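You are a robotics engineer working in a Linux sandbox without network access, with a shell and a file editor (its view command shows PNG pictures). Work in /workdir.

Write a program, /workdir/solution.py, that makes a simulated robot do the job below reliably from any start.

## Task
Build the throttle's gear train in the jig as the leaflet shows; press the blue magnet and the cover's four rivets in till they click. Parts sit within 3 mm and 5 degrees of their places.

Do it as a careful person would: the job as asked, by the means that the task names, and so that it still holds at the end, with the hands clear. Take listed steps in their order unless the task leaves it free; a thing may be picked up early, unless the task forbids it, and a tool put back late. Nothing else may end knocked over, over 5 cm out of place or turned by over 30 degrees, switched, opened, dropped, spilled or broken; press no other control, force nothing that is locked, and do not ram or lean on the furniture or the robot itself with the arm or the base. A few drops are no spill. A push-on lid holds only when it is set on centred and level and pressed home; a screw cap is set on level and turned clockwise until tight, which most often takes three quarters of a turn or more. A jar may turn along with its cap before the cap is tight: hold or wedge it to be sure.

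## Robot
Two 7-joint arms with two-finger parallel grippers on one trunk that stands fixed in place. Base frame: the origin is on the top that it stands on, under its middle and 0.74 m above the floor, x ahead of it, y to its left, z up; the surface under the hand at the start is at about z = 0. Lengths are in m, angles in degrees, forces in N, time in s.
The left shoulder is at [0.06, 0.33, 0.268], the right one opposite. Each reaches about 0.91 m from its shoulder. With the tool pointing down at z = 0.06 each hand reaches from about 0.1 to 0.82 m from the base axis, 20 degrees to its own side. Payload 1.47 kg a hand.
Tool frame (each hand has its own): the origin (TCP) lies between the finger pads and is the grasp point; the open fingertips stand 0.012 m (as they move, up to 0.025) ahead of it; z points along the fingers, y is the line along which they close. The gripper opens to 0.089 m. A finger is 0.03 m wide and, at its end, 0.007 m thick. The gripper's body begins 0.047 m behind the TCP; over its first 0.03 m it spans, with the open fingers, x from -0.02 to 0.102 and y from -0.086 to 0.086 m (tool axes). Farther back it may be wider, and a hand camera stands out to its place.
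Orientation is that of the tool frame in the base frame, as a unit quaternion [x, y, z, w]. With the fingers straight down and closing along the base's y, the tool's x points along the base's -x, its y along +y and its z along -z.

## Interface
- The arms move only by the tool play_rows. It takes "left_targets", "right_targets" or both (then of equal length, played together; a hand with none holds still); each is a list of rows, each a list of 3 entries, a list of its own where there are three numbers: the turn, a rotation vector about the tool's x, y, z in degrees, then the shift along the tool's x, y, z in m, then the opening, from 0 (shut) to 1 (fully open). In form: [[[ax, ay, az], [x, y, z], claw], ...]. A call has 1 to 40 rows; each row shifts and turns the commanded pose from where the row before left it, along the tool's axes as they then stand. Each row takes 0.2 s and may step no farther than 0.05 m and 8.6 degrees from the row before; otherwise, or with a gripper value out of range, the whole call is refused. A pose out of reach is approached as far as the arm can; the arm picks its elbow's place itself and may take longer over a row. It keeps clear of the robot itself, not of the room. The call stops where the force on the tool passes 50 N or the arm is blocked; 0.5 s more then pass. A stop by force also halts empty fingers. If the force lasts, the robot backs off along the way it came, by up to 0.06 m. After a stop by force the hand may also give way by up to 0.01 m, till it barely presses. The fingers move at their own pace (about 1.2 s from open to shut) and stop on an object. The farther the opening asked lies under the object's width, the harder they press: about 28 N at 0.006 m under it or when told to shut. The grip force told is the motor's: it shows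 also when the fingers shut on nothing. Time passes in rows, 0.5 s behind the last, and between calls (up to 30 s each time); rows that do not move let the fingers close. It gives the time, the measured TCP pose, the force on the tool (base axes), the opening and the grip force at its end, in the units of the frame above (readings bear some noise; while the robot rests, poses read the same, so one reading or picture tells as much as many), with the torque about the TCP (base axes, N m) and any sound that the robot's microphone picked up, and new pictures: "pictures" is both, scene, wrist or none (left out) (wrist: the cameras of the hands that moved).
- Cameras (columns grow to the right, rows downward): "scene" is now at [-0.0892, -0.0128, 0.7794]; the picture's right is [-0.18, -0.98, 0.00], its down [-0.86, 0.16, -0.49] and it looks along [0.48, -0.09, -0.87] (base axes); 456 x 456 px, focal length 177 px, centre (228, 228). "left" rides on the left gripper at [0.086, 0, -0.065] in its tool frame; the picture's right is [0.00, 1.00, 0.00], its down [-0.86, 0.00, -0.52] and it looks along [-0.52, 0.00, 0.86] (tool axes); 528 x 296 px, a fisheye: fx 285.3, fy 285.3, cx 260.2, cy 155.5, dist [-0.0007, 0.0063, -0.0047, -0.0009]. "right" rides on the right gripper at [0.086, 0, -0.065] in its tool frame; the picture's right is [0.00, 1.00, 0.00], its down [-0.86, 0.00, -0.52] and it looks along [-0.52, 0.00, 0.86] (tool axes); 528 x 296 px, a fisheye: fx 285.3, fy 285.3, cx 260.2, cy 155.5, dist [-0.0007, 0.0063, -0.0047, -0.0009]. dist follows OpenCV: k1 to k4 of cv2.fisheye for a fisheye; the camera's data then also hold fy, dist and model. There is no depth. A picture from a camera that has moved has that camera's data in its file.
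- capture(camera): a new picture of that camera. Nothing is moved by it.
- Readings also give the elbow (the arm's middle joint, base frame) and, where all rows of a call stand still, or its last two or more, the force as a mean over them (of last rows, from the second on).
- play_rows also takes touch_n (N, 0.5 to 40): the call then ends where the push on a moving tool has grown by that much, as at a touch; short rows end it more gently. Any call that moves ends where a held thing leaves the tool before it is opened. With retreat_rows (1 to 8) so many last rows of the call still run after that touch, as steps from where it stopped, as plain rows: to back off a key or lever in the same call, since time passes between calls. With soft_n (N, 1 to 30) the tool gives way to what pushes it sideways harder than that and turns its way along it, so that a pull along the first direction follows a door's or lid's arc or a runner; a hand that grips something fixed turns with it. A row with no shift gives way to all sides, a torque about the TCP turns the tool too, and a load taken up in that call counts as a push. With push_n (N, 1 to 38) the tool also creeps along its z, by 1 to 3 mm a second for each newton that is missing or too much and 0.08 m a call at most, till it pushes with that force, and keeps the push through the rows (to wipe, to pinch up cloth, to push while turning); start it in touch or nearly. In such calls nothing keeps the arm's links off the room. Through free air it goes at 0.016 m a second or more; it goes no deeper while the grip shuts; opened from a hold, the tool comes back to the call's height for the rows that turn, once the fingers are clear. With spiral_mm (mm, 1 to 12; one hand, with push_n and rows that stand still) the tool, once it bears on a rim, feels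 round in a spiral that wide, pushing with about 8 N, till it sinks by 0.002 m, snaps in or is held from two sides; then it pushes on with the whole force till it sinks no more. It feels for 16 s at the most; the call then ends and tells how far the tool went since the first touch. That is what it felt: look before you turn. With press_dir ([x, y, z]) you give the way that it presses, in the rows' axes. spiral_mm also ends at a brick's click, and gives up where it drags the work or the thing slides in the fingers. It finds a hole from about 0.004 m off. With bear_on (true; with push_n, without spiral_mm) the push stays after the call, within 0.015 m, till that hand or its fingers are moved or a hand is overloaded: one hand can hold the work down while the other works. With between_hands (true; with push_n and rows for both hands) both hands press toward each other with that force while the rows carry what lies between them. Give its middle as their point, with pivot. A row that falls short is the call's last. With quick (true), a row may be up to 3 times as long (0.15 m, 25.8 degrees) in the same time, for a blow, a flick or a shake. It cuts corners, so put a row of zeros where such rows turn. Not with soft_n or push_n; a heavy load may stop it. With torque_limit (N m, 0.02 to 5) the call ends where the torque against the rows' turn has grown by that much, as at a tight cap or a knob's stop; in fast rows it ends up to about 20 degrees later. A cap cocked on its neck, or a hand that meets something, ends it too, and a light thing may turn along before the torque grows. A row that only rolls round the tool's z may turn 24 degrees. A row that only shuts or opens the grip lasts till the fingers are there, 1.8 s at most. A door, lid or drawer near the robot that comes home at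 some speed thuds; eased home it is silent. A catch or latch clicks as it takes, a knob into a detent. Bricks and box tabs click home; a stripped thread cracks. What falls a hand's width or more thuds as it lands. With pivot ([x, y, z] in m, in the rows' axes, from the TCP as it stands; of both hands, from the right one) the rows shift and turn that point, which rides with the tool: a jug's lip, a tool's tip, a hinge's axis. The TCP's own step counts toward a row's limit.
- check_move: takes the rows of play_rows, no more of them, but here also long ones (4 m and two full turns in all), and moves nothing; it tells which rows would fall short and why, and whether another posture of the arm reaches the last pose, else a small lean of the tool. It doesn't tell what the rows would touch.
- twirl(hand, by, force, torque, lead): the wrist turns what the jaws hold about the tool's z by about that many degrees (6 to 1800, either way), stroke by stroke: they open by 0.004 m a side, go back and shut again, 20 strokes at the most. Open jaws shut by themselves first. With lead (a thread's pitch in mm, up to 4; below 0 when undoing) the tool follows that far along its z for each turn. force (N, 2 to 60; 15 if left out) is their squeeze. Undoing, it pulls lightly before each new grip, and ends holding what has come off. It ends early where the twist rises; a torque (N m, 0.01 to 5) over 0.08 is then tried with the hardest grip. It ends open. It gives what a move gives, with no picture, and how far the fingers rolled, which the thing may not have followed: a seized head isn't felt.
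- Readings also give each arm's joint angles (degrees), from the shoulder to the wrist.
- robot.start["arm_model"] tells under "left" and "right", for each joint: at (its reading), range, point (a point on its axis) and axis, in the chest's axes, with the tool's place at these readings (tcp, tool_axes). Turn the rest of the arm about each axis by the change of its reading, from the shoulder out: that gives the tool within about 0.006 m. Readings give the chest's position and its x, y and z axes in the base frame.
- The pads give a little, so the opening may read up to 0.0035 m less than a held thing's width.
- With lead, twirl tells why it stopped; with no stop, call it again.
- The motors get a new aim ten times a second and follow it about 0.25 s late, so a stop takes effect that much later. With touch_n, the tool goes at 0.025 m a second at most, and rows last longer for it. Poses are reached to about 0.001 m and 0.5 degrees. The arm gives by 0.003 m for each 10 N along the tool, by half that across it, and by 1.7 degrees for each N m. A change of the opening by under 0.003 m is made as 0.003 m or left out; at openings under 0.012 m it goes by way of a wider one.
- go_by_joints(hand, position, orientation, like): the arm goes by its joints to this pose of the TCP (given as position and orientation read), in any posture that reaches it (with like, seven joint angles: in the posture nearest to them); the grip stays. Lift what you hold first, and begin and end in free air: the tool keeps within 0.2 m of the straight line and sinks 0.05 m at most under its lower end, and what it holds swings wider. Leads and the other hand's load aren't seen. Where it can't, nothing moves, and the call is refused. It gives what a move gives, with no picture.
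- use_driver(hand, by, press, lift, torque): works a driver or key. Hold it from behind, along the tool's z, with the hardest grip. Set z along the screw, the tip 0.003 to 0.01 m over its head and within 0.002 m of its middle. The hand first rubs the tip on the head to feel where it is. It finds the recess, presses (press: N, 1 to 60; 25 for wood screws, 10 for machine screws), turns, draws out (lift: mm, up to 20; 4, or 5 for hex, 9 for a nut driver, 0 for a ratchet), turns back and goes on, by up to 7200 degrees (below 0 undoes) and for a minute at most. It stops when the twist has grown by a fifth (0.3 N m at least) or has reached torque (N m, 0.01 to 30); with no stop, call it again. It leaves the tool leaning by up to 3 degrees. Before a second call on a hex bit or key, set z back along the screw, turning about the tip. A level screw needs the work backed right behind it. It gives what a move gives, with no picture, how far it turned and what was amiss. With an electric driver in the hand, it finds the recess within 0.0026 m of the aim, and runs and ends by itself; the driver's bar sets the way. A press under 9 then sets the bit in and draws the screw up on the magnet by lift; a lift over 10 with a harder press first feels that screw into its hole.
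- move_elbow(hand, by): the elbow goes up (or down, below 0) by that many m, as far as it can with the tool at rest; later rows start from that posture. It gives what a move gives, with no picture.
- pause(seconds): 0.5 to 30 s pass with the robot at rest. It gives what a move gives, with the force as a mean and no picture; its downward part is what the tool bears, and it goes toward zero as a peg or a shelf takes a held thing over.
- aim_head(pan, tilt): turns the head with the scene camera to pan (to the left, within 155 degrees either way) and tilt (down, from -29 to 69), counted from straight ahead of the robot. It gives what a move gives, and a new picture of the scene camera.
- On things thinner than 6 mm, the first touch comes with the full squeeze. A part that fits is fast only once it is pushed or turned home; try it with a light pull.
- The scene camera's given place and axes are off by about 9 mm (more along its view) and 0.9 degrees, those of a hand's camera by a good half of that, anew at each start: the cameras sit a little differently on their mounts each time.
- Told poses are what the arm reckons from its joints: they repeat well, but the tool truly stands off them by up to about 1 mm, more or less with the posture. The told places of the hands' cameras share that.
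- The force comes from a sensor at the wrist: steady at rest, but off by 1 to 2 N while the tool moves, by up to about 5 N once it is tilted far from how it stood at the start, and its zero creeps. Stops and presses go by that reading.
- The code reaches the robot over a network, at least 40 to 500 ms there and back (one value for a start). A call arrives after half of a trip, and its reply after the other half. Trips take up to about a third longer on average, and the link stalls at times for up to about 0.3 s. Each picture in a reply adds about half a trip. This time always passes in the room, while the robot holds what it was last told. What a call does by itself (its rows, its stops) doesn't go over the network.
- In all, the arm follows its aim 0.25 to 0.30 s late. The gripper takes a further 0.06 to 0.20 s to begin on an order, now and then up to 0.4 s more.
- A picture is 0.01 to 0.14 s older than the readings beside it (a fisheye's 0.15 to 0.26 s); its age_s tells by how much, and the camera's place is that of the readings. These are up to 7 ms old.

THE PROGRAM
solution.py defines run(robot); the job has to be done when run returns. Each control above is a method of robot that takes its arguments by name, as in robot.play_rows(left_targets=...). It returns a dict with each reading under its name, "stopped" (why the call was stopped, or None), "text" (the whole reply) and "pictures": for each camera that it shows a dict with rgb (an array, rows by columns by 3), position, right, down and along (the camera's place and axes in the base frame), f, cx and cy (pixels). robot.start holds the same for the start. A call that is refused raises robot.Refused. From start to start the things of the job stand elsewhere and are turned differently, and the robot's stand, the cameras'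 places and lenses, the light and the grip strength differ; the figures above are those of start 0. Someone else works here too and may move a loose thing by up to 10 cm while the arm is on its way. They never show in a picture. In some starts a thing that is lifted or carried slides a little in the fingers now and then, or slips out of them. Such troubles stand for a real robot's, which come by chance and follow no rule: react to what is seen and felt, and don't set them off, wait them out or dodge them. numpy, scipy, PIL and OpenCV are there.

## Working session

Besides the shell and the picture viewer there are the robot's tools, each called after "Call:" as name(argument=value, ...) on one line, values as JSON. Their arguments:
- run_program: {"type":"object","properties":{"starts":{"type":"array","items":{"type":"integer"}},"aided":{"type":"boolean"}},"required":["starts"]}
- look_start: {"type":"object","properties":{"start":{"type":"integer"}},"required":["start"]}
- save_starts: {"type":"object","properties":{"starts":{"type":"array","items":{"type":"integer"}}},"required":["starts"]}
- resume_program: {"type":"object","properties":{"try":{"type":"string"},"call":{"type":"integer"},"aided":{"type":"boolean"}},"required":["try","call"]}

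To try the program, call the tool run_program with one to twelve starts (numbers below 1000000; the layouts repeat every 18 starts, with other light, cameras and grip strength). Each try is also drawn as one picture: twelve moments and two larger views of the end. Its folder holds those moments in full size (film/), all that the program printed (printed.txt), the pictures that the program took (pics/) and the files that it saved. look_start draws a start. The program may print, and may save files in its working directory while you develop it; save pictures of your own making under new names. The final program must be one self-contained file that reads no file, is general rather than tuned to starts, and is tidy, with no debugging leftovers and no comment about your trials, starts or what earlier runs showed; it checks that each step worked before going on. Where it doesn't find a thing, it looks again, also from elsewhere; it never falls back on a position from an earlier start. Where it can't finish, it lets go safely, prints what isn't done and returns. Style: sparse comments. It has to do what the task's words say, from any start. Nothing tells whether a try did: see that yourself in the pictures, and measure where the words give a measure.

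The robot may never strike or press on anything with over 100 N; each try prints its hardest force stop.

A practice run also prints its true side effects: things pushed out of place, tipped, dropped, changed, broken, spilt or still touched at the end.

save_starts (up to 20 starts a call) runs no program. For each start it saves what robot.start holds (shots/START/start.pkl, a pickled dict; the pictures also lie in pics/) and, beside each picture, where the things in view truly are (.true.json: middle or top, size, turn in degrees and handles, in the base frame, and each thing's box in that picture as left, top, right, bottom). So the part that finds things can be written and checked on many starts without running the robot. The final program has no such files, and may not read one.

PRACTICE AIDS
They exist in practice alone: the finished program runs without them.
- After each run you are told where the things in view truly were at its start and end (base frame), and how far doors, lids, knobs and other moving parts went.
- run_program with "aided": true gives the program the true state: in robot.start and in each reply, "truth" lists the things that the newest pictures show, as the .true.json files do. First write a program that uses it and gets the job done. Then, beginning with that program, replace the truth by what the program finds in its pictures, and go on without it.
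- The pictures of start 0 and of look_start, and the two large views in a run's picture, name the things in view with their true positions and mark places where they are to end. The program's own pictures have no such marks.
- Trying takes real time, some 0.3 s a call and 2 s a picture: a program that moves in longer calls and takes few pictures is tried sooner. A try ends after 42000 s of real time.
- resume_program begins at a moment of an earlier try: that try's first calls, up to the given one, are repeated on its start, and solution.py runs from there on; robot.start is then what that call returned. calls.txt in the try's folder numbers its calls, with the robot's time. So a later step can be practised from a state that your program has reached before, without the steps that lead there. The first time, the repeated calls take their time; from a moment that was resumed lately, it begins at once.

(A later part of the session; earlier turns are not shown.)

```bash
cd /workdir && cat src/b_cell.py src/d_parts.py
```

```text
# ---------------------------------------------------------------- the things of the job

# The jig's frame lies on the bench under the throttle shaft; its y runs to the motor's pocket.
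FLOOR, POST_TOP, BOSS_TOP, SHAFT_TOP = 77, 99, 85, 114
AXLE_Y, MOTOR_Y = 36, 62
POSTS = [(-52.15, 0), (-43.15, MOTOR_Y), (43.15, MOTOR_Y), (52.15, 0)]
JIG_HOLES = [(x, y, POST_TOP, 3.28) for x, y in POSTS] + [(0, AXLE_Y, BOSS_TOP, 3.2), (0, MOTOR_Y, FLOOR, 15.3)]


def egg(z0, z1, big, small):
    """The housing's outline: round at both ends and tapered between them."""
    slope = np.degrees(np.arcsin((big - small) / MOTOR_Y))
    half = MOTOR_Y / 2 * np.cos(np.radians(slope))
    return ([prism(0, 0, z0, z1, r=big), prism(0, MOTOR_Y, z0, z1, r=small)]
            + [prism(s * (big - small) / 2, MOTOR_Y / 2, z0, z1, 0, half, small, s * slope) for s in (-1, 1)])


def wall(z0, z1, big, small):
    """A thin wall along that outline."""
    corners = ([(big * np.cos(a), big * np.sin(a)) for a in np.radians(np.linspace(172, 368, 7))]
               + [(small * np.cos(a), MOTOR_Y + small * np.sin(a)) for a in np.radians(np.linspace(8, 172, 5))])
    pairs = zip(np.array(corners), np.roll(corners, -1, 0))
    return [prism(*(a + b) / 2, z0, z1, norm(b - a) / 2, 0, 1.4, heading(b - a)) for a, b in pairs]


JIG = (egg(68, FLOOR, 37, 28) + wall(FLOOR, 83, 31.5, 22.5)
       + [prism(x, y, 70, POST_TOP, r=6.5) for x, y in POSTS]
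       + [prism(0, y, 70, FLOOR, abs(x), 0, 8.5) for x, y in POSTS[:2]]
       + [prism(0, 0, FLOOR, SHAFT_TOP, r=4.3), prism(0, 0, FLOOR, 87, r=11.3),
          prism(0, AXLE_Y, FLOOR, BOSS_TOP, r=5.5), prism(0, MOTOR_Y, 12, 70, r=20),
          prism(0, 0, 12, 70, 52, 26), prism(54, 0, 12, 58, 7, 46)]
       + [prism(x, y, 12, 18, r=6) for x in (-56.5, 56.5) for y in (-49, 105)])
PLATE = [prism(0, 28, 0, 12, 65, 85)]
MAST = [prism(0, 0, 0, 60, r=52), prism(10, 0, 40, 106, 63, 27), prism(-30, 0, 0, 800, 45, 5, 18)]
SIGN_FRAME = [prism(585, 0, 270, 1200, 200, 1200)] + [prism(585, y, 0, 270, 200, 300) for y in (-870, 940)]
UNSEEN = [prism(420, 0, 0, 268, 180, 700), prism(100, 0, 0, 95, 300, 500)]


class Cell:
    """Both arms and what is known to stand around them."""

    def __init__(self, robot):
        self.readings = dict(robot.start)
        self.arms = {hand: Arm(robot, hand, self.readings) for hand in HANDS}
        self.jig = None
        self.fixtures = {}
        self.unseen = []
        self.parts = []
        self.views = []
        self.random = np.random.default_rng(0)

    def set_jig(self, jig):
        self.jig = jig
        self.fixtures.update(jig=placed(jig, JIG), plate=placed(jig, PLATE), sign=placed(jig, SIGN_FRAME))

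    def other(self, arm):
        return self.arms['left' if arm.hand == 'right' else 'right']

    @property
    def clicks(self):
        return sum(arm.clicks for arm in self.arms.values())

    def part(self, name):
        """A part of that kind that is still to be fitted, if possible one whose place is known."""
        loose = [part for part in self.parts if part.name == name and not part.fitted]
        return min(loose, key=lambda part: part.missing)

    def solids(self, without=()):
        out = MAST + [p for prisms in self.fixtures.values() for p in prisms]
        for part in self.parts:
            if part.pose is not None and part not in without:
                out = out + part.prisms()
        return out

    def supports(self):
        """What a fallen part may come to rest on, apart from the bench."""
        fitted = [solid for part in self.parts if part.fitted for solid in part.prisms()]
        return MAST + self.fixtures['jig'] + self.fixtures['plate'] + self.fixtures['racks'] + fitted

    def levels(self, spot):
        """The heights of the highest supports straight below the spot and close around it."""
        columns = ring(spot * [1, 1, 0], 0.008, 6)[0][:, None] + UP * MM * np.arange(0.5, spot[2] / MM + 12)[:, None]
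        tops = (columns[..., 2] + 0.5 * MM) * (distance(self.supports(), columns) < 0)
        return sorted(set(tops.max(1).round(3)))

    def obstacles(self, without=()):
        return self.solids(without) + self.unseen

    def bases(self, margin=0):
        return [prism(*arm.chain.shoulder[:2] / MM, 0, top, r=radius) for arm in self.arms.values()
                for top, radius in ((200, 64), (135, 64 + margin))]

    def hand_room(self, poses, width, without=()):
        """The gripper's least distance from the things around it, for each pose."""
        balls = hand_balls(width)
        points = np.array([pose @ balls[:, :3] for pose in poses])
        room = distance(self.obstacles(without) + self.bases(21), points, balls[:, 3], 0.02)
        return np.minimum(room, points[..., 2] - balls[:, 3]).min(1)

    def arm_room(self, arm, q, other_q=None):
        """The least distance of the arm's links from the things and of all of it from the robot."""
        links, radii = arm.chain.link_balls(q)
        room = np.minimum(distance(self.obstacles(), links, radii), links[..., 2] - radii).min(1)
        p, R, _, _ = arm.chain.forward(q)
        coarse = mm((0, 0, 0, 35), (0, 35, -60, 45), (0, -35, -60, 45), (0, 0, -120, 58), (90, 0, -78, 28),
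                    (0, 0, -190, 45))
        hand = p[:, None] + coarse[:, :3] @ R.transpose(0, 2, 1)
        mine, my_radii = np.concatenate([links, hand], 1), np.r_[radii, coarse[:, 3]]

        def gap(a, ra, b, rb):
            return (np.linalg.norm(a[:, :, None] - b[:, None], axis=-1) - ra[:, None] - rb).min((1, 2))

        other = self.other(arm)
        other_q = other.joints if other_q is None else other_q
        theirs = np.vstack([other.chain.link_balls(other_q)[0][0], other.chain.pose(other_q) @ coarse[:, :3],
                            other.chain.shoulder])
        room = np.minimum(room, gap(mine, my_radii, theirs[None], np.r_[my_radii, 0.095]) - 0.05)
        own = np.concatenate([np.broadcast_to(arm.chain.shoulder, (len(p), 1, 3)), links[:, :5]], 1)
        room = np.minimum(room, gap(mine[:, 12:], my_radii[12:], own, np.r_[0.095, radii[:5]]) + 0.01)
        room = np.minimum(room, gap(hand, coarse[:, 3], links[:, 6:11], radii[6:11]) + 0.01)
        room = np.minimum(room, distance(self.bases(24), hand[:, 1:], coarse[1:, 3]).min(1))
        return np.minimum(room, distance(self.bases(), links[:, 8:], radii[8:]).min(1) + 0.01)

    def tool_room(self, arm, poses):
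        """The least distance of the gripper and what it holds from the things around, for each pose."""
        room = self.hand_room(poses, arm.width)
        if arm.held:
            outline = arm.held.grasp @ arm.held.outline()
            points = np.array([pose @ outline for pose in poses])
            room = np.minimum(room, np.minimum(distance(self.solids(), points), points[..., 2]).min(1))
        return room

    def posture_room(self, arm, q):
        poses = [Pose(p, R) for p, R in zip(*arm.chain.forward(q)[:2])]
        return np.minimum(self.tool_room(arm, poses), self.arm_room(arm, q) + 0.01)

    def swing_free(self, arm, a, b):
        """Tells whether the arm keeps its distance; close to a tight end, most of the room there will do."""
        q = np.linspace(a, b, int(np.abs(b - a).max() / 3) + 3)
        p, R, _, _ = arm.chain.forward(q)
        links, tool = self.arm_room(arm, q) + 0.01, self.tool_room(arm, [Pose(*pose) for pose in zip(p, R)])
        link_ends, tool_ends = (np.minimum(0.8 * room - 0.5 * MM, room - 0.1 * MM)[[0, -1]] for room in (links, tool))
        away = np.maximum(0, np.linalg.norm(p[:, None] - p[[0, -1]], axis=-1) - 0.04)
        wanted = np.minimum(0.015, (tool_ends + 0.4 * away).min(1))
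        return (tool > wanted).all() and links.min() > min(0.015, *link_ends)

    def ladder(self, arm, q):
        """The posture and others with the hand ever higher over the same spot."""
        rungs, pose = [q], arm.chain.pose(q)
        for rise in (0.025, 0.055, 0.09, 0.14, 0.22):
            high, cost = arm.chain.solve([pose.moved(UP * rise)], rungs[-1:], 16)
            if np.isfinite(cost[0]) and np.abs(high[0] - rungs[-1]).max() < 40:
                rungs.append(high[0])
        return rungs

    def home(self, arm, near, outward=0.0, ahead=0.3):
        """A posture with the hand high in front of the shoulder."""
        side = np.sign(arm.chain.shoulder[1])
        spot = arm.chain.shoulder + turn(UP, side * outward) @ [ahead, 0, 0.08]
        q, cost = arm.chain.postures([Pose(spot, tool_axes(yaw)) for yaw in range(0, 360, 30)])
        q, cost = q[:, 0], cost[:, 0]
        return q[np.argmin(cost + np.abs(q[:, 6] - near[6]) / 90)]

    def scatter(self, arm, q, count=300):
        """Roomy postures around the given one."""
        near = q + self.random.normal(size=(count, 7)) * np.linspace(2, 25, count)[:, None]
        near = near[np.isfinite(arm.chain.strain(near))]
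        near = near[self.posture_room(arm, near) > 0.015] if len(near) else near
        return list(near[::len(near) // 14 + 1])

    def path(self, arm, nodes):
        """The shortest free way from the first of these postures to the last, or None."""
        rooms = self.posture_room(arm, np.array(nodes))
        nodes = np.array(nodes)[rooms >= min(0.004, rooms[0], rooms[-1])]
        cost, good = 40 + np.abs(nodes[:, None] - nodes).max(2), set()
        for _ in range(250):
            before = dijkstra(cost, indices=0, return_predecessors=True)[1]
            if before[-1] < 0:
                break
            way = [len(nodes) - 1]
            while way[0]:
                way.insert(0, before[way[0]])
            for a, b in zip(way, way[1:]):
                if (a, b) not in good and not self.swing_free(arm, nodes[a], nodes[b]):
                    cost[a, b] = cost[b, a] = np.inf
                    break
                good.add((a, b))
            else:
                return list(nodes[way[1:]])

    def route(self, arm, goal):
        """The postures to pass on the way to the goal: none, some high above, or some around both ends."""
        start = arm.joints
        if self.swing_free(arm, start, goal):
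            return [goal]
        homes = [self.home(arm, near, *where) for near in (start, goal) for where in ((0, 0.3), (-35, 0.3), (0, 0.2))]
        nodes = self.ladder(arm, start) + homes + arm.trail + self.ladder(arm, goal)[::-1]
        return (self.path(arm, nodes)
                or self.path(arm, nodes[:-1] + self.scatter(arm, start) + self.scatter(arm, goal) + [goal]))

    def travel(self, arm, goal):
        """Brings the arm to a posture; the other arm makes way."""
        self.park(self.other(arm))
        self.follow(arm, goal)

    def follow(self, arm, goal):
        if arm.knocks > 2:
            raise Halt(f'the {arm.hand} arm keeps meeting something that is not seen')
        stops = self.route(arm, goal)
        if stops is None:
            raise Trouble('no free way for the arm')
        arm.trail = arm.trail[-4:] + [arm.joints] + stops
        while stops:
            q = np.linspace(arm.joints, stops[0], 9)
            p = arm.chain.forward(q)[0]
            bow = np.linalg.norm(p - np.linspace(p[0], p[-1], 9), axis=1).max()
            if bow > 0.12 or p[:, 2].min() < min(p[0, 2], p[-1, 2]) - 0.03:
                stops.insert(0, q[4])
            elif np.abs(q[-1] - q[0]).max() > 0.3:
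                arm.swing_to(stops.pop(0))
            else:
                stops.pop(0)

    def parking(self, arm):
        """A posture as far out to the arm's own side as the sign's frame allows."""
        if arm.parking is None:
            for outward in (-30, -15, 0, 15, 30, 45, 60):
                q = self.home(arm, np.zeros(7), outward, 0.27)
                links, radii = arm.chain.link_balls(q)
                if arm.parking is not None and distance(self.fixtures['sign'], links, radii).min() < 0.025:
                    break
                arm.parking = q
        return arm.parking

    def parked(self, arm):
        return np.abs(arm.joints - self.parking(arm)).max() < 5

    def park(self, arm):
        if not self.parked(arm):
            self.follow(arm, self.parking(arm))

    def ranked(self, arm, poses, extra):
        """Safe postures for the poses, best first, as (cost, index of the pose, joint angles)."""
        q, cost = arm.chain.postures(poses)
        index, option = np.nonzero(np.isfinite(cost))
        if not len(index):
            return []
        q = q[index, option]
        room = self.arm_room(arm, q, self.parking(self.other(arm)))
        cost = (cost[index, option] + np.asarray(extra)[index] + np.maximum(0, 0.03 - room) * 60
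                + np.abs(q - arm.joints).max(1) / 400 + (np.maximum(0, q[:, 0] - 35) / 35) ** 2)
        return [(cost[k], index[k], q[k]) for k in np.argsort(cost) if room[k] > 0.005]

    def sight(self, view_or_pose, points, width, without=()):
        """Tells for each point whether the fingers and the known things leave it in sight."""
        if isinstance(view_or_pose, View):
            tool, eye = view_or_pose.tool, view_or_pose.eye
        else:
            tool, eye = view_or_pose, view_or_pose @ CAMERA.p
        fingers = [(frame, size + mm(2, 2, 2, 0)) for frame, size in finger_prisms(width)]
        return ~hidden(self.solids(without) + placed(tool, fingers), eye, points)

    def look(self, arm):
        self.views = self.views[-15:] + [arm.look()]
        return self.views[-1]

    def viewpoints(self, arm, target, stances, avoid, without):
        """Postures that centre the camera on the target; a stance is (distance, slant, cost)."""
        poses, extra = [], []
        for away, slant, cost in stances:
            for yaw in range(0, 360, 30):
                R = tool_axes(yaw, slant - 31)
                eye = target - R @ CAMERA.axis * away
                poses.append(Pose(eye - R @ CAMERA.p, R))
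                extra.append(cost + sum(max(0, 1 - angle(eye - target, e - target) / 45) * 6 for e in avoid))
        keep = np.flatnonzero(self.hand_room(poses, arm.width) > 0.012)
        around = ring(target, 0.008, 6)[0]
        extra = [extra[k] + self.parked(arm) + 8 * (~self.sight(poses[k], around, arm.width, without)).mean()
                 for k in keep]
        ranked = self.ranked(arm, [poses[k] for k in keep], extra) if len(keep) else []
        return [(cost, arm, q) for cost, _, q in ranked[:3]]

    def look_at(self, target, away, slants=(0,), arms=None, avoid=(), without=()):
        """Takes a picture centred on the target, from another side than the given eyes."""
        plans = []
        for stances in ([(away, slant, 0.3 * k) for k, slant in enumerate(slants)],
                        [(away + more, slant, 1.5 + 20 * more) for more in (0, 0.07) for slant in (-45, -25, 10, 45)]):
            if min([plan[0] for plan in plans], default=np.inf) > 4:
                for arm in arms or self.arms.values():
                    plans += self.viewpoints(arm, target, stances, avoid, without)
        for _, arm, q in sorted(plans, key=lambda plan: plan[0]):
            try:
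                self.travel(arm, q)
                return self.look(arm)
            except Trouble as trouble:
                print('looking:', trouble)
        raise Trouble('no place to look from')
# ---------------------------------------------------------------- the loose parts

# Round parts from the foot up, as they stand when fitted: (z0, z1, radius, colour) in mm.
PROFILES = {
    'motor': [(0, 2, 14.5, 'grey'), (2, 7, 14.5, 'black'), (7, 50, 14.5, 'grey'), (50, 64, 5.5, 'brass')],
    'axle': [(0, 46, 3, 'grey')],
    'spring': [(0, 12, 15.3, 'brass')],
    'gear': [(0, 7.5, 28, 'orange'), (7.5, 16, 9.7, 'orange')],
    'magnet': [(0, 13, 9.8, 'blue')],
    'idler': [(0, 12, 6.9, 'ivory'), (12, 18, 20, 'ivory'), (18, 27, 7.2, 'ivory')],
    'rivet': [(0, 16, 2.9, 'red'), (16, 26, 7, 'red')],
}
BORES = {'spring': (12.9, 12.9), 'gear': (4, 4), 'magnet': (4, 6.5), 'idler': (2.2, 2.2)}
# How far the teeth show beyond each section's body.
TEETH = {'idler': (1.5, 1.7, -0.3)}
# Tilts at which a round part can lie on the bench, the usual one first.
RESTS = {'motor': (0, 90, 180), 'axle': (90, 0), 'spring': (0, 90), 'gear': (0, 180, 155), 'magnet': (0, 180, 90),
         'idler': (0, 42, 180, 147), 'rivet': (90, 76, 110, 180)}
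PLAIN = ('white', 'ivory', 'grey', 'black')
EAR_TOP, COVER_TOP, PLUG_TOP, PLUG_Y = 25.5, 47, 69, 26
COVER = (egg(0, COVER_TOP, 36, 27) + [prism(0, PLUG_Y, COVER_TOP, PLUG_TOP, 9.5, 17)]
         + [prism(0, y, 22, EAR_TOP, abs(x), 0, 8.2) for x, y in POSTS[:2]])
HOLDER = [prism(40, 312.6, 0, 20, 25, 50), prism(40, 312.6, 0, 3, 25, 67),
          prism(40, 254, 3, 6, r=4), prism(40, 371, 3, 6, r=4)]
RACK = [prism(-80, -202, 0, 20, 20, 78), prism(-80, -202, 0, 3, 20, 94),
        prism(-80, -115, 3, 6, r=4), prism(-80, -289, 3, 6, r=4)]
AXLE_STAND, HOLDER_TOP = mm(40, 348, 6), 20
# Where each part goes, and the height of its foot as it first meets the jig, as it is let go and when it is home.
SEATS = {'motor': ([(0, MOTOR_Y)], FLOOR, 44, 42), 'axle': ([(0, AXLE_Y)], BOSS_TOP, 72, 72),
         'spring': ([(0, 0)], SHAFT_TOP, 78, 78), 'gear': ([(0, 0)], SHAFT_TOP, 90, 90),
         'magnet': ([(0, 0)], SHAFT_TOP, 107, 106), 'idler': ([(0, AXLE_Y)], 118, 86, 86),
         'cover': ([(0, 0)], 119, 78, 78), 'rivet': (POSTS, 103.5, 97.5, 89)}
SNAPS = ('magnet', 'rivet')
# Where something stands out of a fitted part's middle: the opening that clears it and the height of the face to feel.
FACES = {'spring': (25.5, 12), 'gear': (26, 6.3), 'idler': (21, 18), 'cover': (46, 46.4)}
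LEAFLET_SLOPE = Pose(mm(-94, 0, 0), turn([0, 1, 0], 29.3))
LEAFLET = placed(LEAFLET_SLOPE, [prism(38, y, 0, 303, 40, 43) for y in range(-172, 173, 86)])
BENCH = (-400, 400, -600, 670)


def circle(x, y, z, r, n=20):
    return ring(mm(x, y, z), r * MM / np.cos(np.pi / n) ** 0.6, n)[0]


def oblong(x, y, z, hx, hy):
    return mm(*[(x + i * hx, y + j * hy, z) for i in (-1, 1) for j in (-1, 1)])


class Part:
    """A part of round profile; its frame lies in the middle of its foot."""

    pose = grasp = last_seen = seat = hand = width = down = None
    fitted = racked = clicked = sought = False
    failures = decoys = ()
    relaid = searches = 0

    def __init__(self, name):
        self.name, self.profile = name, PROFILES[name]
        self.height = self.profile[-1][1]
        self.middle = mm(0, 0, self.height / 2)
        self.colours = list(dict.fromkeys(section[3] for section in reversed(self.profile)))
        self.shape = [prism(0, 0, z0, z1, r=r) for z0, z1, r, _ in self.profile]
        self.rims = [(circle(0, 0, z0, r + teeth), circle(0, 0, z1, r + teeth))
                     for (z0, z1, r, _), teeth in zip(self.profile, TEETH.get(name, (0,) * 4))]

    @property
    def missing(self):
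        return self.pose is None and self.grasp is None

    def lose(self, near):
        self.pose = self.grasp = None
        self.fitted = self.racked = self.sought = False
        self.last_seen = near

    def doubt(self, spot):
        """Gives up a spot where something else may have been taken for the part."""
        self.lose(spot)
        self.decoys += (spot,)

    def prisms(self):
        return placed(self.pose, self.shape)

    def outline(self):
        return np.vstack([rim for pair in self.rims for rim in pair])

    def lowest(self, pose):
        sine = np.hypot(*pose.axis[:2])
        return pose.p[2] + MM * min(z * pose.axis[2] - r * sine for z0, z1, r, _ in self.profile for z in (z0, z1))

    def rests(self):
        poses = [Pose(R=turn(UP, yaw) @ turn([0, 1, 0], tilt)) for tilt in RESTS[self.name]
                 for yaw in (range(0, 360, 24) if tilt % 180 else [0])]
        return [pose.moved(-UP * self.lowest(pose)) for pose in poses]

    def usual(self, pose):
        return abs(angle(pose.axis, UP) - RESTS[self.name][0]) < 3

    def faces(self, eye, up):
        """Convex patches (points, colour, amount) as seen from the eye, the hindmost first."""
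        level, out = eye[2] / MM, []
        outward, sight = unit(self.rims[0][0] * [1, 1, 0]), unit(eye - self.middle)
        lit = (outward @ sight > 0) & ((2 * (outward @ sight)[:, None] * outward - sight) @ up > -0.25)
        for (z0, z1, _, colour), rims in sorted(zip(self.profile, self.rims),
                                                key=lambda s: -abs(level - (s[0][0] + s[0][1]) / 2)):
            out.append((np.vstack(rims), colour, {'grey': 0.35, 'ivory': 0.75}.get(colour, 1)))
            if colour in PLAIN and lit.sum() > 1:
                out.append((np.vstack([rim[lit] for rim in rims]), colour, 1))
            if not z0 < level < z1:
                out.append((rims[int(level > z0)], colour, 1))
        if self.name in BORES and not 0 < level < self.height:
            ends = [circle(0, 0, z, r) for z, r in zip((0, self.height), BORES[self.name])]
            out.append((np.vstack(ends), 'through', 0) if self.name == 'spring' else (ends[int(level > 0)], None, 0))
        return out


class Cover(Part):
    """Its frame lies over the shaft, level with its lower edge."""

    def __init__(self):
        self.name, self.profile, self.colours = 'cover', None, ['black', 'white']
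        self.height, self.middle, self.shape = PLUG_TOP, mm(0, PLUG_Y, 30), COVER
        self.rims = [np.vstack([circle(0, y, z, r, 32) for z in (0, COVER_TOP) for y, r in ((0, 36), (MOTOR_Y, 27))]),
                     np.vstack([oblong(0, PLUG_Y, z, 9.5, 17) for z in (COVER_TOP, PLUG_TOP)])]
        self.ears = [np.vstack([circle(f * x, y, z, 8.2, 14) for f in (0.6, 1) for z in (22, EAR_TOP)])
                     for x, y in POSTS]

    def outline(self):
        return np.vstack([self.rims[0][::2], self.rims[1]] + [ear[28::2] for ear in self.ears])

    def lowest(self, pose):
        return (pose @ self.outline())[:, 2].min()

    def rests(self):
        return [flat(0, 0, yaw) for yaw in range(0, 360, 15)]

    def usual(self, pose):
        return True

    def faces(self, eye, up):
        holes = [np.vstack([circle(x, y, z, 3.6, 12) for z in (22, EAR_TOP)]) for x, y in POSTS]
        return ([(ear, 'black', 1) for ear in self.ears] + [(hole, 'through', 0) for hole in holes]
                + [(self.rims[0], 'black', 1), (oblong(0, -13.9, COVER_TOP, 9.5, 14.4), 'white', 0.85),
                   (self.rims[1], 'black', 1)])
```

```bash
cd /workdir && cat src/e_vision.py src/f_survey.py
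```

```text
# ---------------------------------------------------------------- seeing the parts

def ramp(x, middle, span):
    return np.clip(0.5 + (x - middle) / span, 0, 1).astype(np.float32)


def shades(view):
    """For each colour of the job, how much each pixel shows it; the mat sets the white balance."""
    if view.shades is None:
        r, g, b = view.rgb.astype(np.float32).transpose(2, 0, 1)
        mat = (b > 1.3 * r) & (g > 1.1 * r) & (b > g) & (b < 1.7 * g) & (g > 25)
        gain = [48, 76, 96] / np.median(view.rgb[mat], 0) if mat.mean() > 0.03 else 1
        colour = cv2.GaussianBlur((view.rgb * gain).astype(np.float32), (0, 0), 0.6)
        r, g, b = colour.transpose(2, 0, 1)
        warmth = (r - b) / (r + b + 20)
        core = cv2.GaussianBlur(colour * np.maximum(r - b, 0.1)[..., None] ** 2, (0, 0), 1.3)
        hue = (core[..., 1] - core[..., 2]) / np.maximum(core[..., 0] - core[..., 2], 1e-6)
        neutral = ramp(warmth, -0.15, 0.16) * (1 - ramp(warmth, 0.15, 0.15))
        unblurred = ramp(b / ndi.maximum_filter(b + 1, 7), 0.42, 0.3)
        view.shades = {
            'red': ramp(warmth, 0.25, 0.4) * (hue < 0.13),
            'orange': ramp(warmth, 0.3, 0.4) * ramp(r, 60, 40) * (hue >= 0.13) * (hue < 0.54),
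            'brass': ramp((r + g - 2 * b) / (r + g + 2 * b + 60), 0.11, 0.12) * ramp(b, 115, -30) * (hue >= 0.54),
            'blue': ramp((b - 1.2 * g - 0.3 * r) / (b + 25), 0.1, 0.22) * unblurred,
            'white': ramp(np.minimum(r, b), 105, 70) * neutral,
            'ivory': ramp(warmth, -0.1, 0.14) * ramp(warmth, 0.17, -0.1) * ramp(g, 40, 24),
            'grey': neutral * ramp(g, 40, 24),
            'black': ramp(75 - b - 1.5 * np.abs(b - r), 5, 36),
            'bright': ramp(g, 88, 24),
            'mat': 1 - ramp(warmth, -0.13, 0.14),
        }
    return view.shades


def showing(cell, view, colour):
    """The same for one colour, where before the jig's dark plate only a bright grey counts."""
    if colour not in ('grey', 'ivory'):
        return shades(view)[colour]
    return shades(view)[colour] * np.maximum(shades(view)['bright'], ~silhouette(view, cell.fixtures['plate'], 2 * MM))


def fill(image, uv, value, scale=1):
    corners = np.rint(((np.clip(uv, -3000, 3000) + 0.5) * scale - 0.5) * 16).astype(np.int32)
    cv2.fillConvexPoly(image, cv2.convexHull(corners), value, cv2.LINE_8, 4)


def silhouette(view, prisms, grow=0.0):
    """The pixels that the prisms cover."""
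    mask = np.zeros(view.grey.shape, np.uint8)
    around = np.round(ring((0, 0, 0), 1, 16)[1], 9)
    for frame, size in prisms:
        rim = np.sign(around) * size[:3] + around * (size[3] + grow)
        points = frame @ np.vstack([rim + UP * f * (size[2] + grow) for f in np.linspace(-1, 1, 5)])
        ahead = unit(points - view.eye) @ view.told.axis > 0.05
        if ahead.sum() > 2:
            fill(mask, view.project(points[ahead]), 1)
    return mask > 0


def finger_mask(view):
    near = silhouette(view, placed(view.tool, finger_prisms(view.width)), 3 * MM)
    dark = cv2.dilate((shades(view)['black'] > 0.5).astype(np.uint8), np.ones((3, 3))) > 0
    return near & dark


class Sighting:
    """The piece of a picture around a part, to be compared with drawings of that part."""

    def __init__(self, cell, view, part, pose, margin=8 * MM):
        self.view, self.part = view, part
        outline = pose @ part.outline()
        uv = view.project(outline)
        self.pixel = norm(outline.mean(0) - view.eye) / view.focal[0]
        self.low = np.clip(uv.min(0) - margin / self.pixel - 3, 0, view.size - 4).astype(int)
        high = np.clip(uv.max(0) + margin / self.pixel + 4, self.low + 4, view.size).astype(int)
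        box = np.s_[self.low[1]:high[1], self.low[0]:high[0]]
        self.seen = np.dstack([showing(cell, view, colour)[box] for colour in part.colours])
        probes, middle = 0.85 * outline + 0.15 * outline.mean(0), unit(outline.mean(0) - view.eye)

        def nearby(solids):
            return [(frame, size) for frame, size in solids
                    if norm(np.cross(frame.p - view.eye, middle)) < norm(size[:3]) + size[3] + 0.12]

        front = [solid for solid in nearby(cell.solids([part])) if hidden([solid], view.eye, probes[::3]).any()]
        covered = silhouette(view, front, MM)[box]
        if covered.any():
            near = outline[~hidden(placed(pose, part.shape), view.eye, outline)]
            pixels = np.argwhere(covered)[:, ::-1] + self.low
            depth = np.linalg.norm(near - view.eye, axis=1)[cKDTree(view.project(near)).query(pixels)[1]]
            grown = [(frame, size + mm(0, 0, 1, 1)) for frame, size in front]
            covered[covered] = hidden(grown, view.eye, view.eye + view.rays(pixels) * (depth[:, None] - 3 * MM))
        weight = 1.0 - (covered | finger_mask(view)[box])
        coloured = [other for other in cell.parts if not set(other.colours) & set(PLAIN)]
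        plain = [solid for solid in nearby(cell.solids([part] + coloured)) if solid not in cell.fixtures['plate']]
        behind = silhouette(view, plain, 1.5 * MM)[box]
        behind |= view.rays(np.mgrid[box][::-1].transpose(1, 2, 0))[..., 2] > -0.3
        doubt = [behind * (colour in PLAIN) | silhouette(view, cell.fixtures['plate'] * (colour == 'black'), MM)[box]
                 for colour in part.colours]
        self.weight = (weight[..., None] * (1 - 0.8 * np.dstack(doubt))).astype(np.float32)
        self.scale = 4 if weight.size < 6000 else 3 if weight.size < 20000 else 2
        drawn = self.draw(pose).max(2)
        self.share = float(view.inside(uv).mean() * (self.weight[..., 0] * drawn).sum() / (drawn.sum() + 1e-6))

    def draw(self, pose):
        h, w, n = self.seen.shape
        image = np.zeros((h * self.scale, w * self.scale, n), np.uint8)
        faces = self.part.faces(pose.inv() @ self.view.eye, pose.R[2])
        uv = self.view.project(pose @ np.vstack([face[0] for face in faces])) - self.low
        for (_, colour, amount), corners in zip(faces, np.split(uv, np.cumsum([len(face[0]) for face in faces]))):
            if colour == 'through':
                ends = [cv2.convexHull(end.astype(np.float32)) for end in np.split(corners, 2)]
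                area, corners = cv2.intersectConvexConvex(*ends)
                if area <= 0:
                    continue
            fill(image, corners.reshape(-1, 2), [255 * amount * (c == colour) for c in self.part.colours], self.scale)
        return cv2.resize(image, (w, h), interpolation=cv2.INTER_AREA).reshape(h, w, n) / np.float32(255)

    def residual(self, pose, blur):
        stride = max(1, int(blur * 1.3))
        return cv2.GaussianBlur((self.draw(pose) - self.seen) * self.weight, (0, 0), blur)[::stride, ::stride].ravel()

    def likeness(self, pose):
        """Overlap and total of drawing and picture near the part."""
        drawn = cv2.GaussianBlur(self.draw(pose), (0, 0), 0.8).reshape(self.seen.shape)
        border = int(3 * MM / self.pixel) + 1
        near = cv2.dilate((drawn.max(2) > 0.1).astype(np.uint8), np.ones((3, 3)), iterations=border)
        w = self.weight ** 2 * near[..., None]
        return np.array([2 * (w * drawn * self.seen).sum(), (w * (drawn ** 2 + self.seen ** 2)).sum() + 4])

    def marks(self, pose):
        """How much of the part's first colour shows where it is due, and how much is due."""
        due = (self.draw(pose) * self.weight)[..., 0]
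        return np.array([(due * self.seen[..., 0]).sum(), due.sum()])

    def slide(self, pose, reach):
        """The pose shifted along the bench to where it matches best, and that match."""
        drawn, w = self.draw(pose), self.weight ** 2
        k = int(reach / self.pixel) + 1

        def correlate(a, b):
            return cv2.matchTemplate(cv2.copyMakeBorder(a, k, k, k, k, cv2.BORDER_CONSTANT), b, cv2.TM_CCORR)

        score = 2 * correlate(w * self.seen, drawn) - correlate(w, drawn ** 2)
        row, column = np.unravel_index(score.argmax(), score.shape)
        middle = pose @ self.part.middle
        shift = self.view.on_level(self.view.project(middle) + [column - k, row - k], middle[2]) - middle
        return float(score.max()), pose.moved(shift)


def likeness(sightings, pose):
    overlap, total = sum(s.likeness(pose) for s in sightings)
    return overlap / total


def fit(sightings, vary, spreads, blurs=(2.0, 0.9)):
    """The best pose of the family vary(x), where x is in mm or degrees and expected within spreads."""
    x, prior = np.zeros(len(spreads)), 1 / np.array(spreads, float)
    for blur in blurs:
        def residual(x):
            pose = vary(x)
            return np.concatenate([s.residual(pose, blur) for s in sightings] + [x * prior])

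        r = residual(x)
        for _ in range(7):
            J = np.stack([(residual(x + d) - residual(x - d)) / 0.8 for d in 0.4 * np.eye(len(x))], 1)
            step = np.linalg.solve(J.T @ J, -J.T @ r)
            trials = [(residual(x + f * step), x + f * step) for f in (2.2, 1, 0.4)]
            better, moved = min(trials, key=lambda trial: trial[0] @ trial[0])
            if better @ better >= r @ r:
                break
            r, x, change = better, moved, np.abs(moved - x).max()
            if change < 0.05 * blur:
                break
    return vary(x)


def nudged(part, pose, x, y, yaw=0.0, tilt=0.0, lift=0.0):
    """The pose shifted, turned and tipped about the part's middle, at the same height over the bench."""
    across = np.cross(UP, pose.axis) if abs(pose.axis[2]) < 0.999 else pose.R[:, 1]
    new = pose.turned(turn(UP, yaw) @ turn(across, tilt), pose @ part.middle)
    return new.moved(mm(x, y, lift) + UP * (part.lowest(pose) - part.lowest(new)))


def shifted(part, pose, x):
    return pose.turned(Rot.from_rotvec(x[3:], degrees=True).as_matrix(), pose @ part.middle).moved(x[:3] * MM)


def on_bench(cell, point):
    x, y, _ = (cell.jig.inv() @ point) / MM
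    return BENCH[0] < x < BENCH[1] and BENCH[2] < y < BENCH[3] and point[0] > -0.03


def possible(cell, part, pose):
    """A part rests on something, and reaches into nothing but its own place in the jig."""
    points, middle = pose @ part.outline(), pose @ part.middle
    if any(norm((cell.jig.inv() @ middle)[:2] - mm(*spot)) < 0.012 for spot in SEATS[part.name][0]):
        return True
    resting = min(points[:, 2].min(), distance(cell.solids([part]), points).min()) < 5 * MM
    room = min(distance(cell.supports() + cell.bases(), points).min(),
               distance(cell.fixtures['leaflet'], points).min() + 5 * MM)
    return resting and on_bench(cell, middle) and room > -4 * MM


def fit_rests(cell, part, sightings, guesses, reach):
    """The most promising of the guesses, each fitted along its level, the likeliest first."""
    first, starts = max(sightings, key=lambda s: s.share / s.pixel), []
    for _, pose in sorted((first.slide(pose, reach) for pose in guesses), key=lambda pair: -pair[0]):
        alike = [p for p in starts if abs(p.axis[2] - pose.axis[2]) < 0.01 and abs(p.p[2] - pose.p[2]) < MM]
        if len(alike) < 2 and all(p.angle_to(pose) > 60 for p in alike):
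            starts.append(pose)
    rests = [fit(sightings, lambda x: nudged(part, pose, *x), [30, 30, 60], (2.0,)) for pose in starts]
    return sorted(rests, key=lambda pose: (1 - likeness(sightings, pose)) * (0.75 if part.usual(pose) else 1)
                  + (not possible(cell, part, pose)))


def fit_freely(part, sightings, pose):
    """Fits height and tilt as well; a part that is nearly upright is taken to be so."""
    free = fit(sightings, lambda x: shifted(part, pose, x), [30] * 6)
    if not part.profile or angle(free.axis, UP) > 8:
        return free
    upright = free.turned(swing(free.axis, UP), free @ part.middle)
    upright = fit(sightings, lambda x: upright.moved(x * MM), [30] * 3, (0.9,))
    return upright if (1 - likeness(sightings, upright)) * 0.75 < 1 - likeness(sightings, free) else free


def locate(cell, part, views, spot, reach=0.012, perch=0.0):
    """Fits the part to the pictures near a spot, where it may be perched at a height; gives likeness and pose."""
    levels = cell.levels(spot)
    perched = perch and min(abs(perch - level) for level in levels) > 4 * MM
    guesses = [pose.moved((spot - pose @ part.middle) * [1, 1, 0] + UP * floor)
               for floor in ([perch] if perched else []) + levels[::-1] for pose in part.rests()]
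    sightings = [Sighting(cell, view, part, guesses[0], reach + 0.5 * norm(part.middle)) for view in views]
    if max(s.share for s in sightings) < 0.1:
        return 0.0, guesses[0]
    eyes = [view.eye - spot for view, s in zip(views, sightings) if s.share > 0.3]
    rests = fit_rests(cell, part, sightings, guesses, reach)
    sightings = [Sighting(cell, view, part, rests[0]) for view in views]
    best = fit(sightings, lambda x: nudged(part, rests[0], *x), [30, 30, 60], (0.9,))
    score, floor = likeness(sightings, best), part.lowest(best)
    if score > 0.4 and any(angle(a, b) > 18 for a in eyes for b in eyes):
        firm = min(abs(floor - level) for level in levels) < MM and possible(cell, part, best)
        plain = firm and part.usual(best)
        bar = (1 - score) * (0.65 if plain else 0.8 if firm else 1)
        others = [pose for k, pose in enumerate(rests) if k < 4 or part.usual(pose)]
        for pose in rests[:1] if plain and score > 0.96 or not part.profile else others:
            free = fit_freely(part, sightings, pose)
            odd = not firm or abs(part.lowest(free) - floor) > 2.5 * MM or angle(free.axis, best.axis) > 7
            miss = (1 - likeness(sightings, free)) * (0.75 if part.usual(free) and not plain else 1)
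            if odd and part.lowest(free) > -2 * MM and miss < bar and possible(cell, part, free):
                best, bar = free, miss
    marked, due = sum(s.marks(best) for s in sightings)
    shown = part.colours != ['grey'] or max(Sighting(cell, view, part, best).share for view in views) > 0.4
    real = shown and marked + 1 > 0.15 * due and possible(cell, part, best)
    return likeness(sightings, best) * (1 if real else 0.5), best
# ---------------------------------------------------------------- finding the parts

SURVEY = [(-130, 290), (90, 330), (100, 60), (-140, -20), (70, -270), (-130, -280)]
WIDER = [(-20, 450), (-20, -450), (-250, 130), (-250, -130), (150, -100), (-20, 170), (-20, -130),
         (220, 400), (220, -400), (-250, 450), (-250, -450)]
# The colour that gives a part away, the height of that patch and its area, in mm.
SIGNS = {'motor': ('brass', 58, 110), 'axle': ('grey', 3, 200), 'spring': ('brass', 6, 350),
         'gear': ('orange', 8, 2400), 'magnet': ('blue', 7, 250), 'idler': ('white', 16, 1200),
         'cover': ('black', 35, 7500), 'rivet': ('red', 7, 240)}


def bench_spots(cell, places):
    return [spot for spot in (cell.jig @ mm(x, y, 0) for x, y in places) if on_bench(cell, spot)]


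def find_leaflet(cell):
    """The leaflet's stand, by its lower edge and its corners against the mat."""
    jig = cell.fixtures['jig'] + cell.fixtures['plate']
    maps = [(view, (1 - 2 * shades(view)['mat']) * ~finger_mask(view) * ~silhouette(view, jig)) for view in cell.views]
    terms = []
    for length in (0.012, 0.06, 0.13):
        for ys, weight in ((range(-200, 201, 10), 1), ([-205, -195, 195, 205], 0.5), ([-230, -220, 220, 230], -0.5)):
            terms.append((maps, LEAFLET_SLOPE @ np.array([[0, y * MM, length] for y in ys]), weight))
    terms.append((maps, mm(*[(x, y, 0) for x in (-100, -108) for y in range(-200, 201, 10)]), -1.5))
    return match(terms, cell.jig @ flat(0.28, 0), (0.12, 0.25), 0.005, range(-24, 25, 2))


def patches(cell, view, part):
    """Where the part's colour shows and no known thing accounts for it."""
    colour, height, area = SIGNS[part.name]
    mask = showing(cell, view, colour) > (0.3 if colour == 'brass' else 0.5)
    kin = [p for other in cell.parts if other.pose is not None and other is not part
           and (colour in other.colours or colour in PLAIN) for p in other.prisms()]
    if colour in PLAIN:
        kin += MAST + cell.bases() + cell.fixtures['jig'] + cell.fixtures['leaflet']
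        kin += [(frame, size + mm(2, 1, 0, 0)) for frame, size in cell.fixtures['racks']]
        kin += cell.fixtures['plate'] * (colour == 'black')
    mask &= ~silhouette(view, kin, 3 * MM) & ~finger_mask(view)
    joined = cv2.dilate(mask.astype(np.uint8), np.ones((3, 3)), iterations=2 * (colour == 'brass'))
    n, labels, _, centres = cv2.connectedComponentsWithStats(joined)
    sizes, out = np.bincount(labels[mask], minlength=n), []
    supports = cell.supports()
    for size, uv in zip(sizes[1:], centres[1:]):
        if size <= 5:
            continue
        ray = view.on_level(uv, np.arange(130, -1, -2)[:, None] * MM)
        floors = [0.0] + list(ray[distance(supports, ray) < 0, 2][:1])
        for floor in floors:
            point = view.on_level(uv, floor + height * MM)
            ratio = size * (norm(point - view.eye) / view.focal[0] / MM) ** 2 / area
            if 0.15 < ratio < 3 and angle(view.eye - point, UP) < 58 and on_bench(cell, point):
                if not hidden(cell.fixtures['leaflet'], view.eye, point[None])[0]:
                    out.append((point, min(ratio, 1 / ratio)))
    return out


def best_views(cell, views, spot, part, count=3):
    """The nearest pictures that show the spot well."""
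    around, ranked = ring(spot, 0.01, 6)[0], []
    for view in views:
        if view.inside(view.project(spot), 12):
            seen = cell.sight(view, around, view.width, [part]).mean()
            if seen > 0.3:
                ranked.append((norm(view.eye - spot) * (2 - seen) * (1 + angle(view.eye - spot, UP) / 90), view))
    return [view for _, view in sorted(ranked, key=lambda pair: pair[0])[:count]]


def search(cell, part, views):
    """The part's best match in pictures already taken, as (likeness, pose)."""
    groups = []
    for view in views:
        for point, weight in patches(cell, view, part):
            group = next((g for g in groups if norm(g[0] - point) < 0.015 + 0.3 * norm(part.middle)), None)
            if group is None:
                groups.append([point, weight])
            else:
                group[:] = (group[0] * group[1] + point * weight) / (group[1] + weight), group[1] + weight
    found = []
    for spot, _ in sorted(groups, key=lambda g: -g[1])[:5]:
        good = best_views(cell, views, spot, part)
        if good:
            score, pose = locate(cell, part, good, spot, 0.012 + 0.6 * norm(part.middle))
            found.append((score - 0.25 * sum(norm(pose @ part.middle - p) < 0.02 for p in part.decoys), pose))
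            if found[-1][0] > 0.85:
                break
    return max(found, key=lambda pair: pair[0], default=(0, None))


def search_all(cell):
    for part in cell.parts:
        if part.missing:
            score, pose = search(cell, part, cell.views)
            if score > 0.55:
                part.pose = pose


def review(cell, view):
    """Follows a loose part that has been shoved, and forgets the place of one that is gone."""
    for part in cell.parts:
        if part.pose is None or part.fitted or part.racked:
            continue
        middle, reach = part.pose @ part.middle, np.abs(part.outline()[:, 0]).max()
        if norm(middle - view.eye) < 0.45 and angle(view.eye - middle, UP) < 55:
            sighting = Sighting(cell, view, part, part.pose, reach + 3 * MM)
            if sighting.share > 0.6 and view.inside(view.project(middle), 20):
                pose = sighting.slide(part.pose, reach)[1]
                score = likeness([sighting], pose)
                if score < 0.35:
                    print(f'the {part.name} is no longer where it was')
                    part.lose(middle)
                elif score > 0.7 and norm(pose.p - part.pose.p) > 8 * MM:
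                    note('shoved', part.name, round(score, 2), np.round((pose.p - part.pose.p) / MM), versus(cell, part, pose))
                    part.pose = pose


def seek(cell, places, wanted):
    """Looks at one place after the other till the wanted parts are found."""
    for spot in bench_spots(cell, places):
        if not any(part.missing for part in wanted):
            break
        try:
            review(cell, cell.look_at(spot, 0.38, (0, 15, 30), avoid=[view.eye for view in cell.views]))
        except Trouble:
            continue
        search_all(cell)
    for part in wanted:
        part.sought = True


def find_lost(cell, needed):
    """Looks once for each part that has gone missing, and again for the one that is needed now."""
    needed.sought = False
    for part in cell.parts:
        if part.missing and not part.sought:
            near = [(cell.jig.inv() @ part.last_seen)[:2] / MM + (ahead, 0) for ahead in (0, 0, -90, 90)
                    if part.last_seen is not None]
            cell.views = []
            seek(cell, near + SURVEY + WIDER, [part])
    if needed.missing:
        needed.decoys, needed.searches = (), needed.searches + 1
        raise (Trouble if needed.searches < 5 else Halt)(f'the {needed.name} is nowhere to be seen')


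def survey(cell):
    cell.fixtures['racks'] = placed(cell.jig, HOLDER + RACK)
    round_parts = ['gear', 'idler', 'magnet', 'spring', 'motor', 'axle'] + 4 * ['rivet']
    cell.parts = [Cover()] + [Part(name) for name in round_parts]
    axle = cell.part('axle')
    axle.pose, axle.racked = cell.jig @ Pose(AXLE_STAND), True
    for places in (SURVEY, WIDER):
        for spot in bench_spots(cell, places):
            try:
                cell.look_at(spot, 0.41, (0, 15))
            except Trouble as trouble:
                print('survey:', trouble)
        score, leaflet = find_leaflet(cell)
        if score > 4:
            break
    else:
        raise Trouble('the leaflet was not found')
    cell.fixtures['leaflet'] = placed(leaflet, LEAFLET)
    search_all(cell)
    seek(cell, WIDER + SURVEY, cell.parts)
    cell.unseen = []
```

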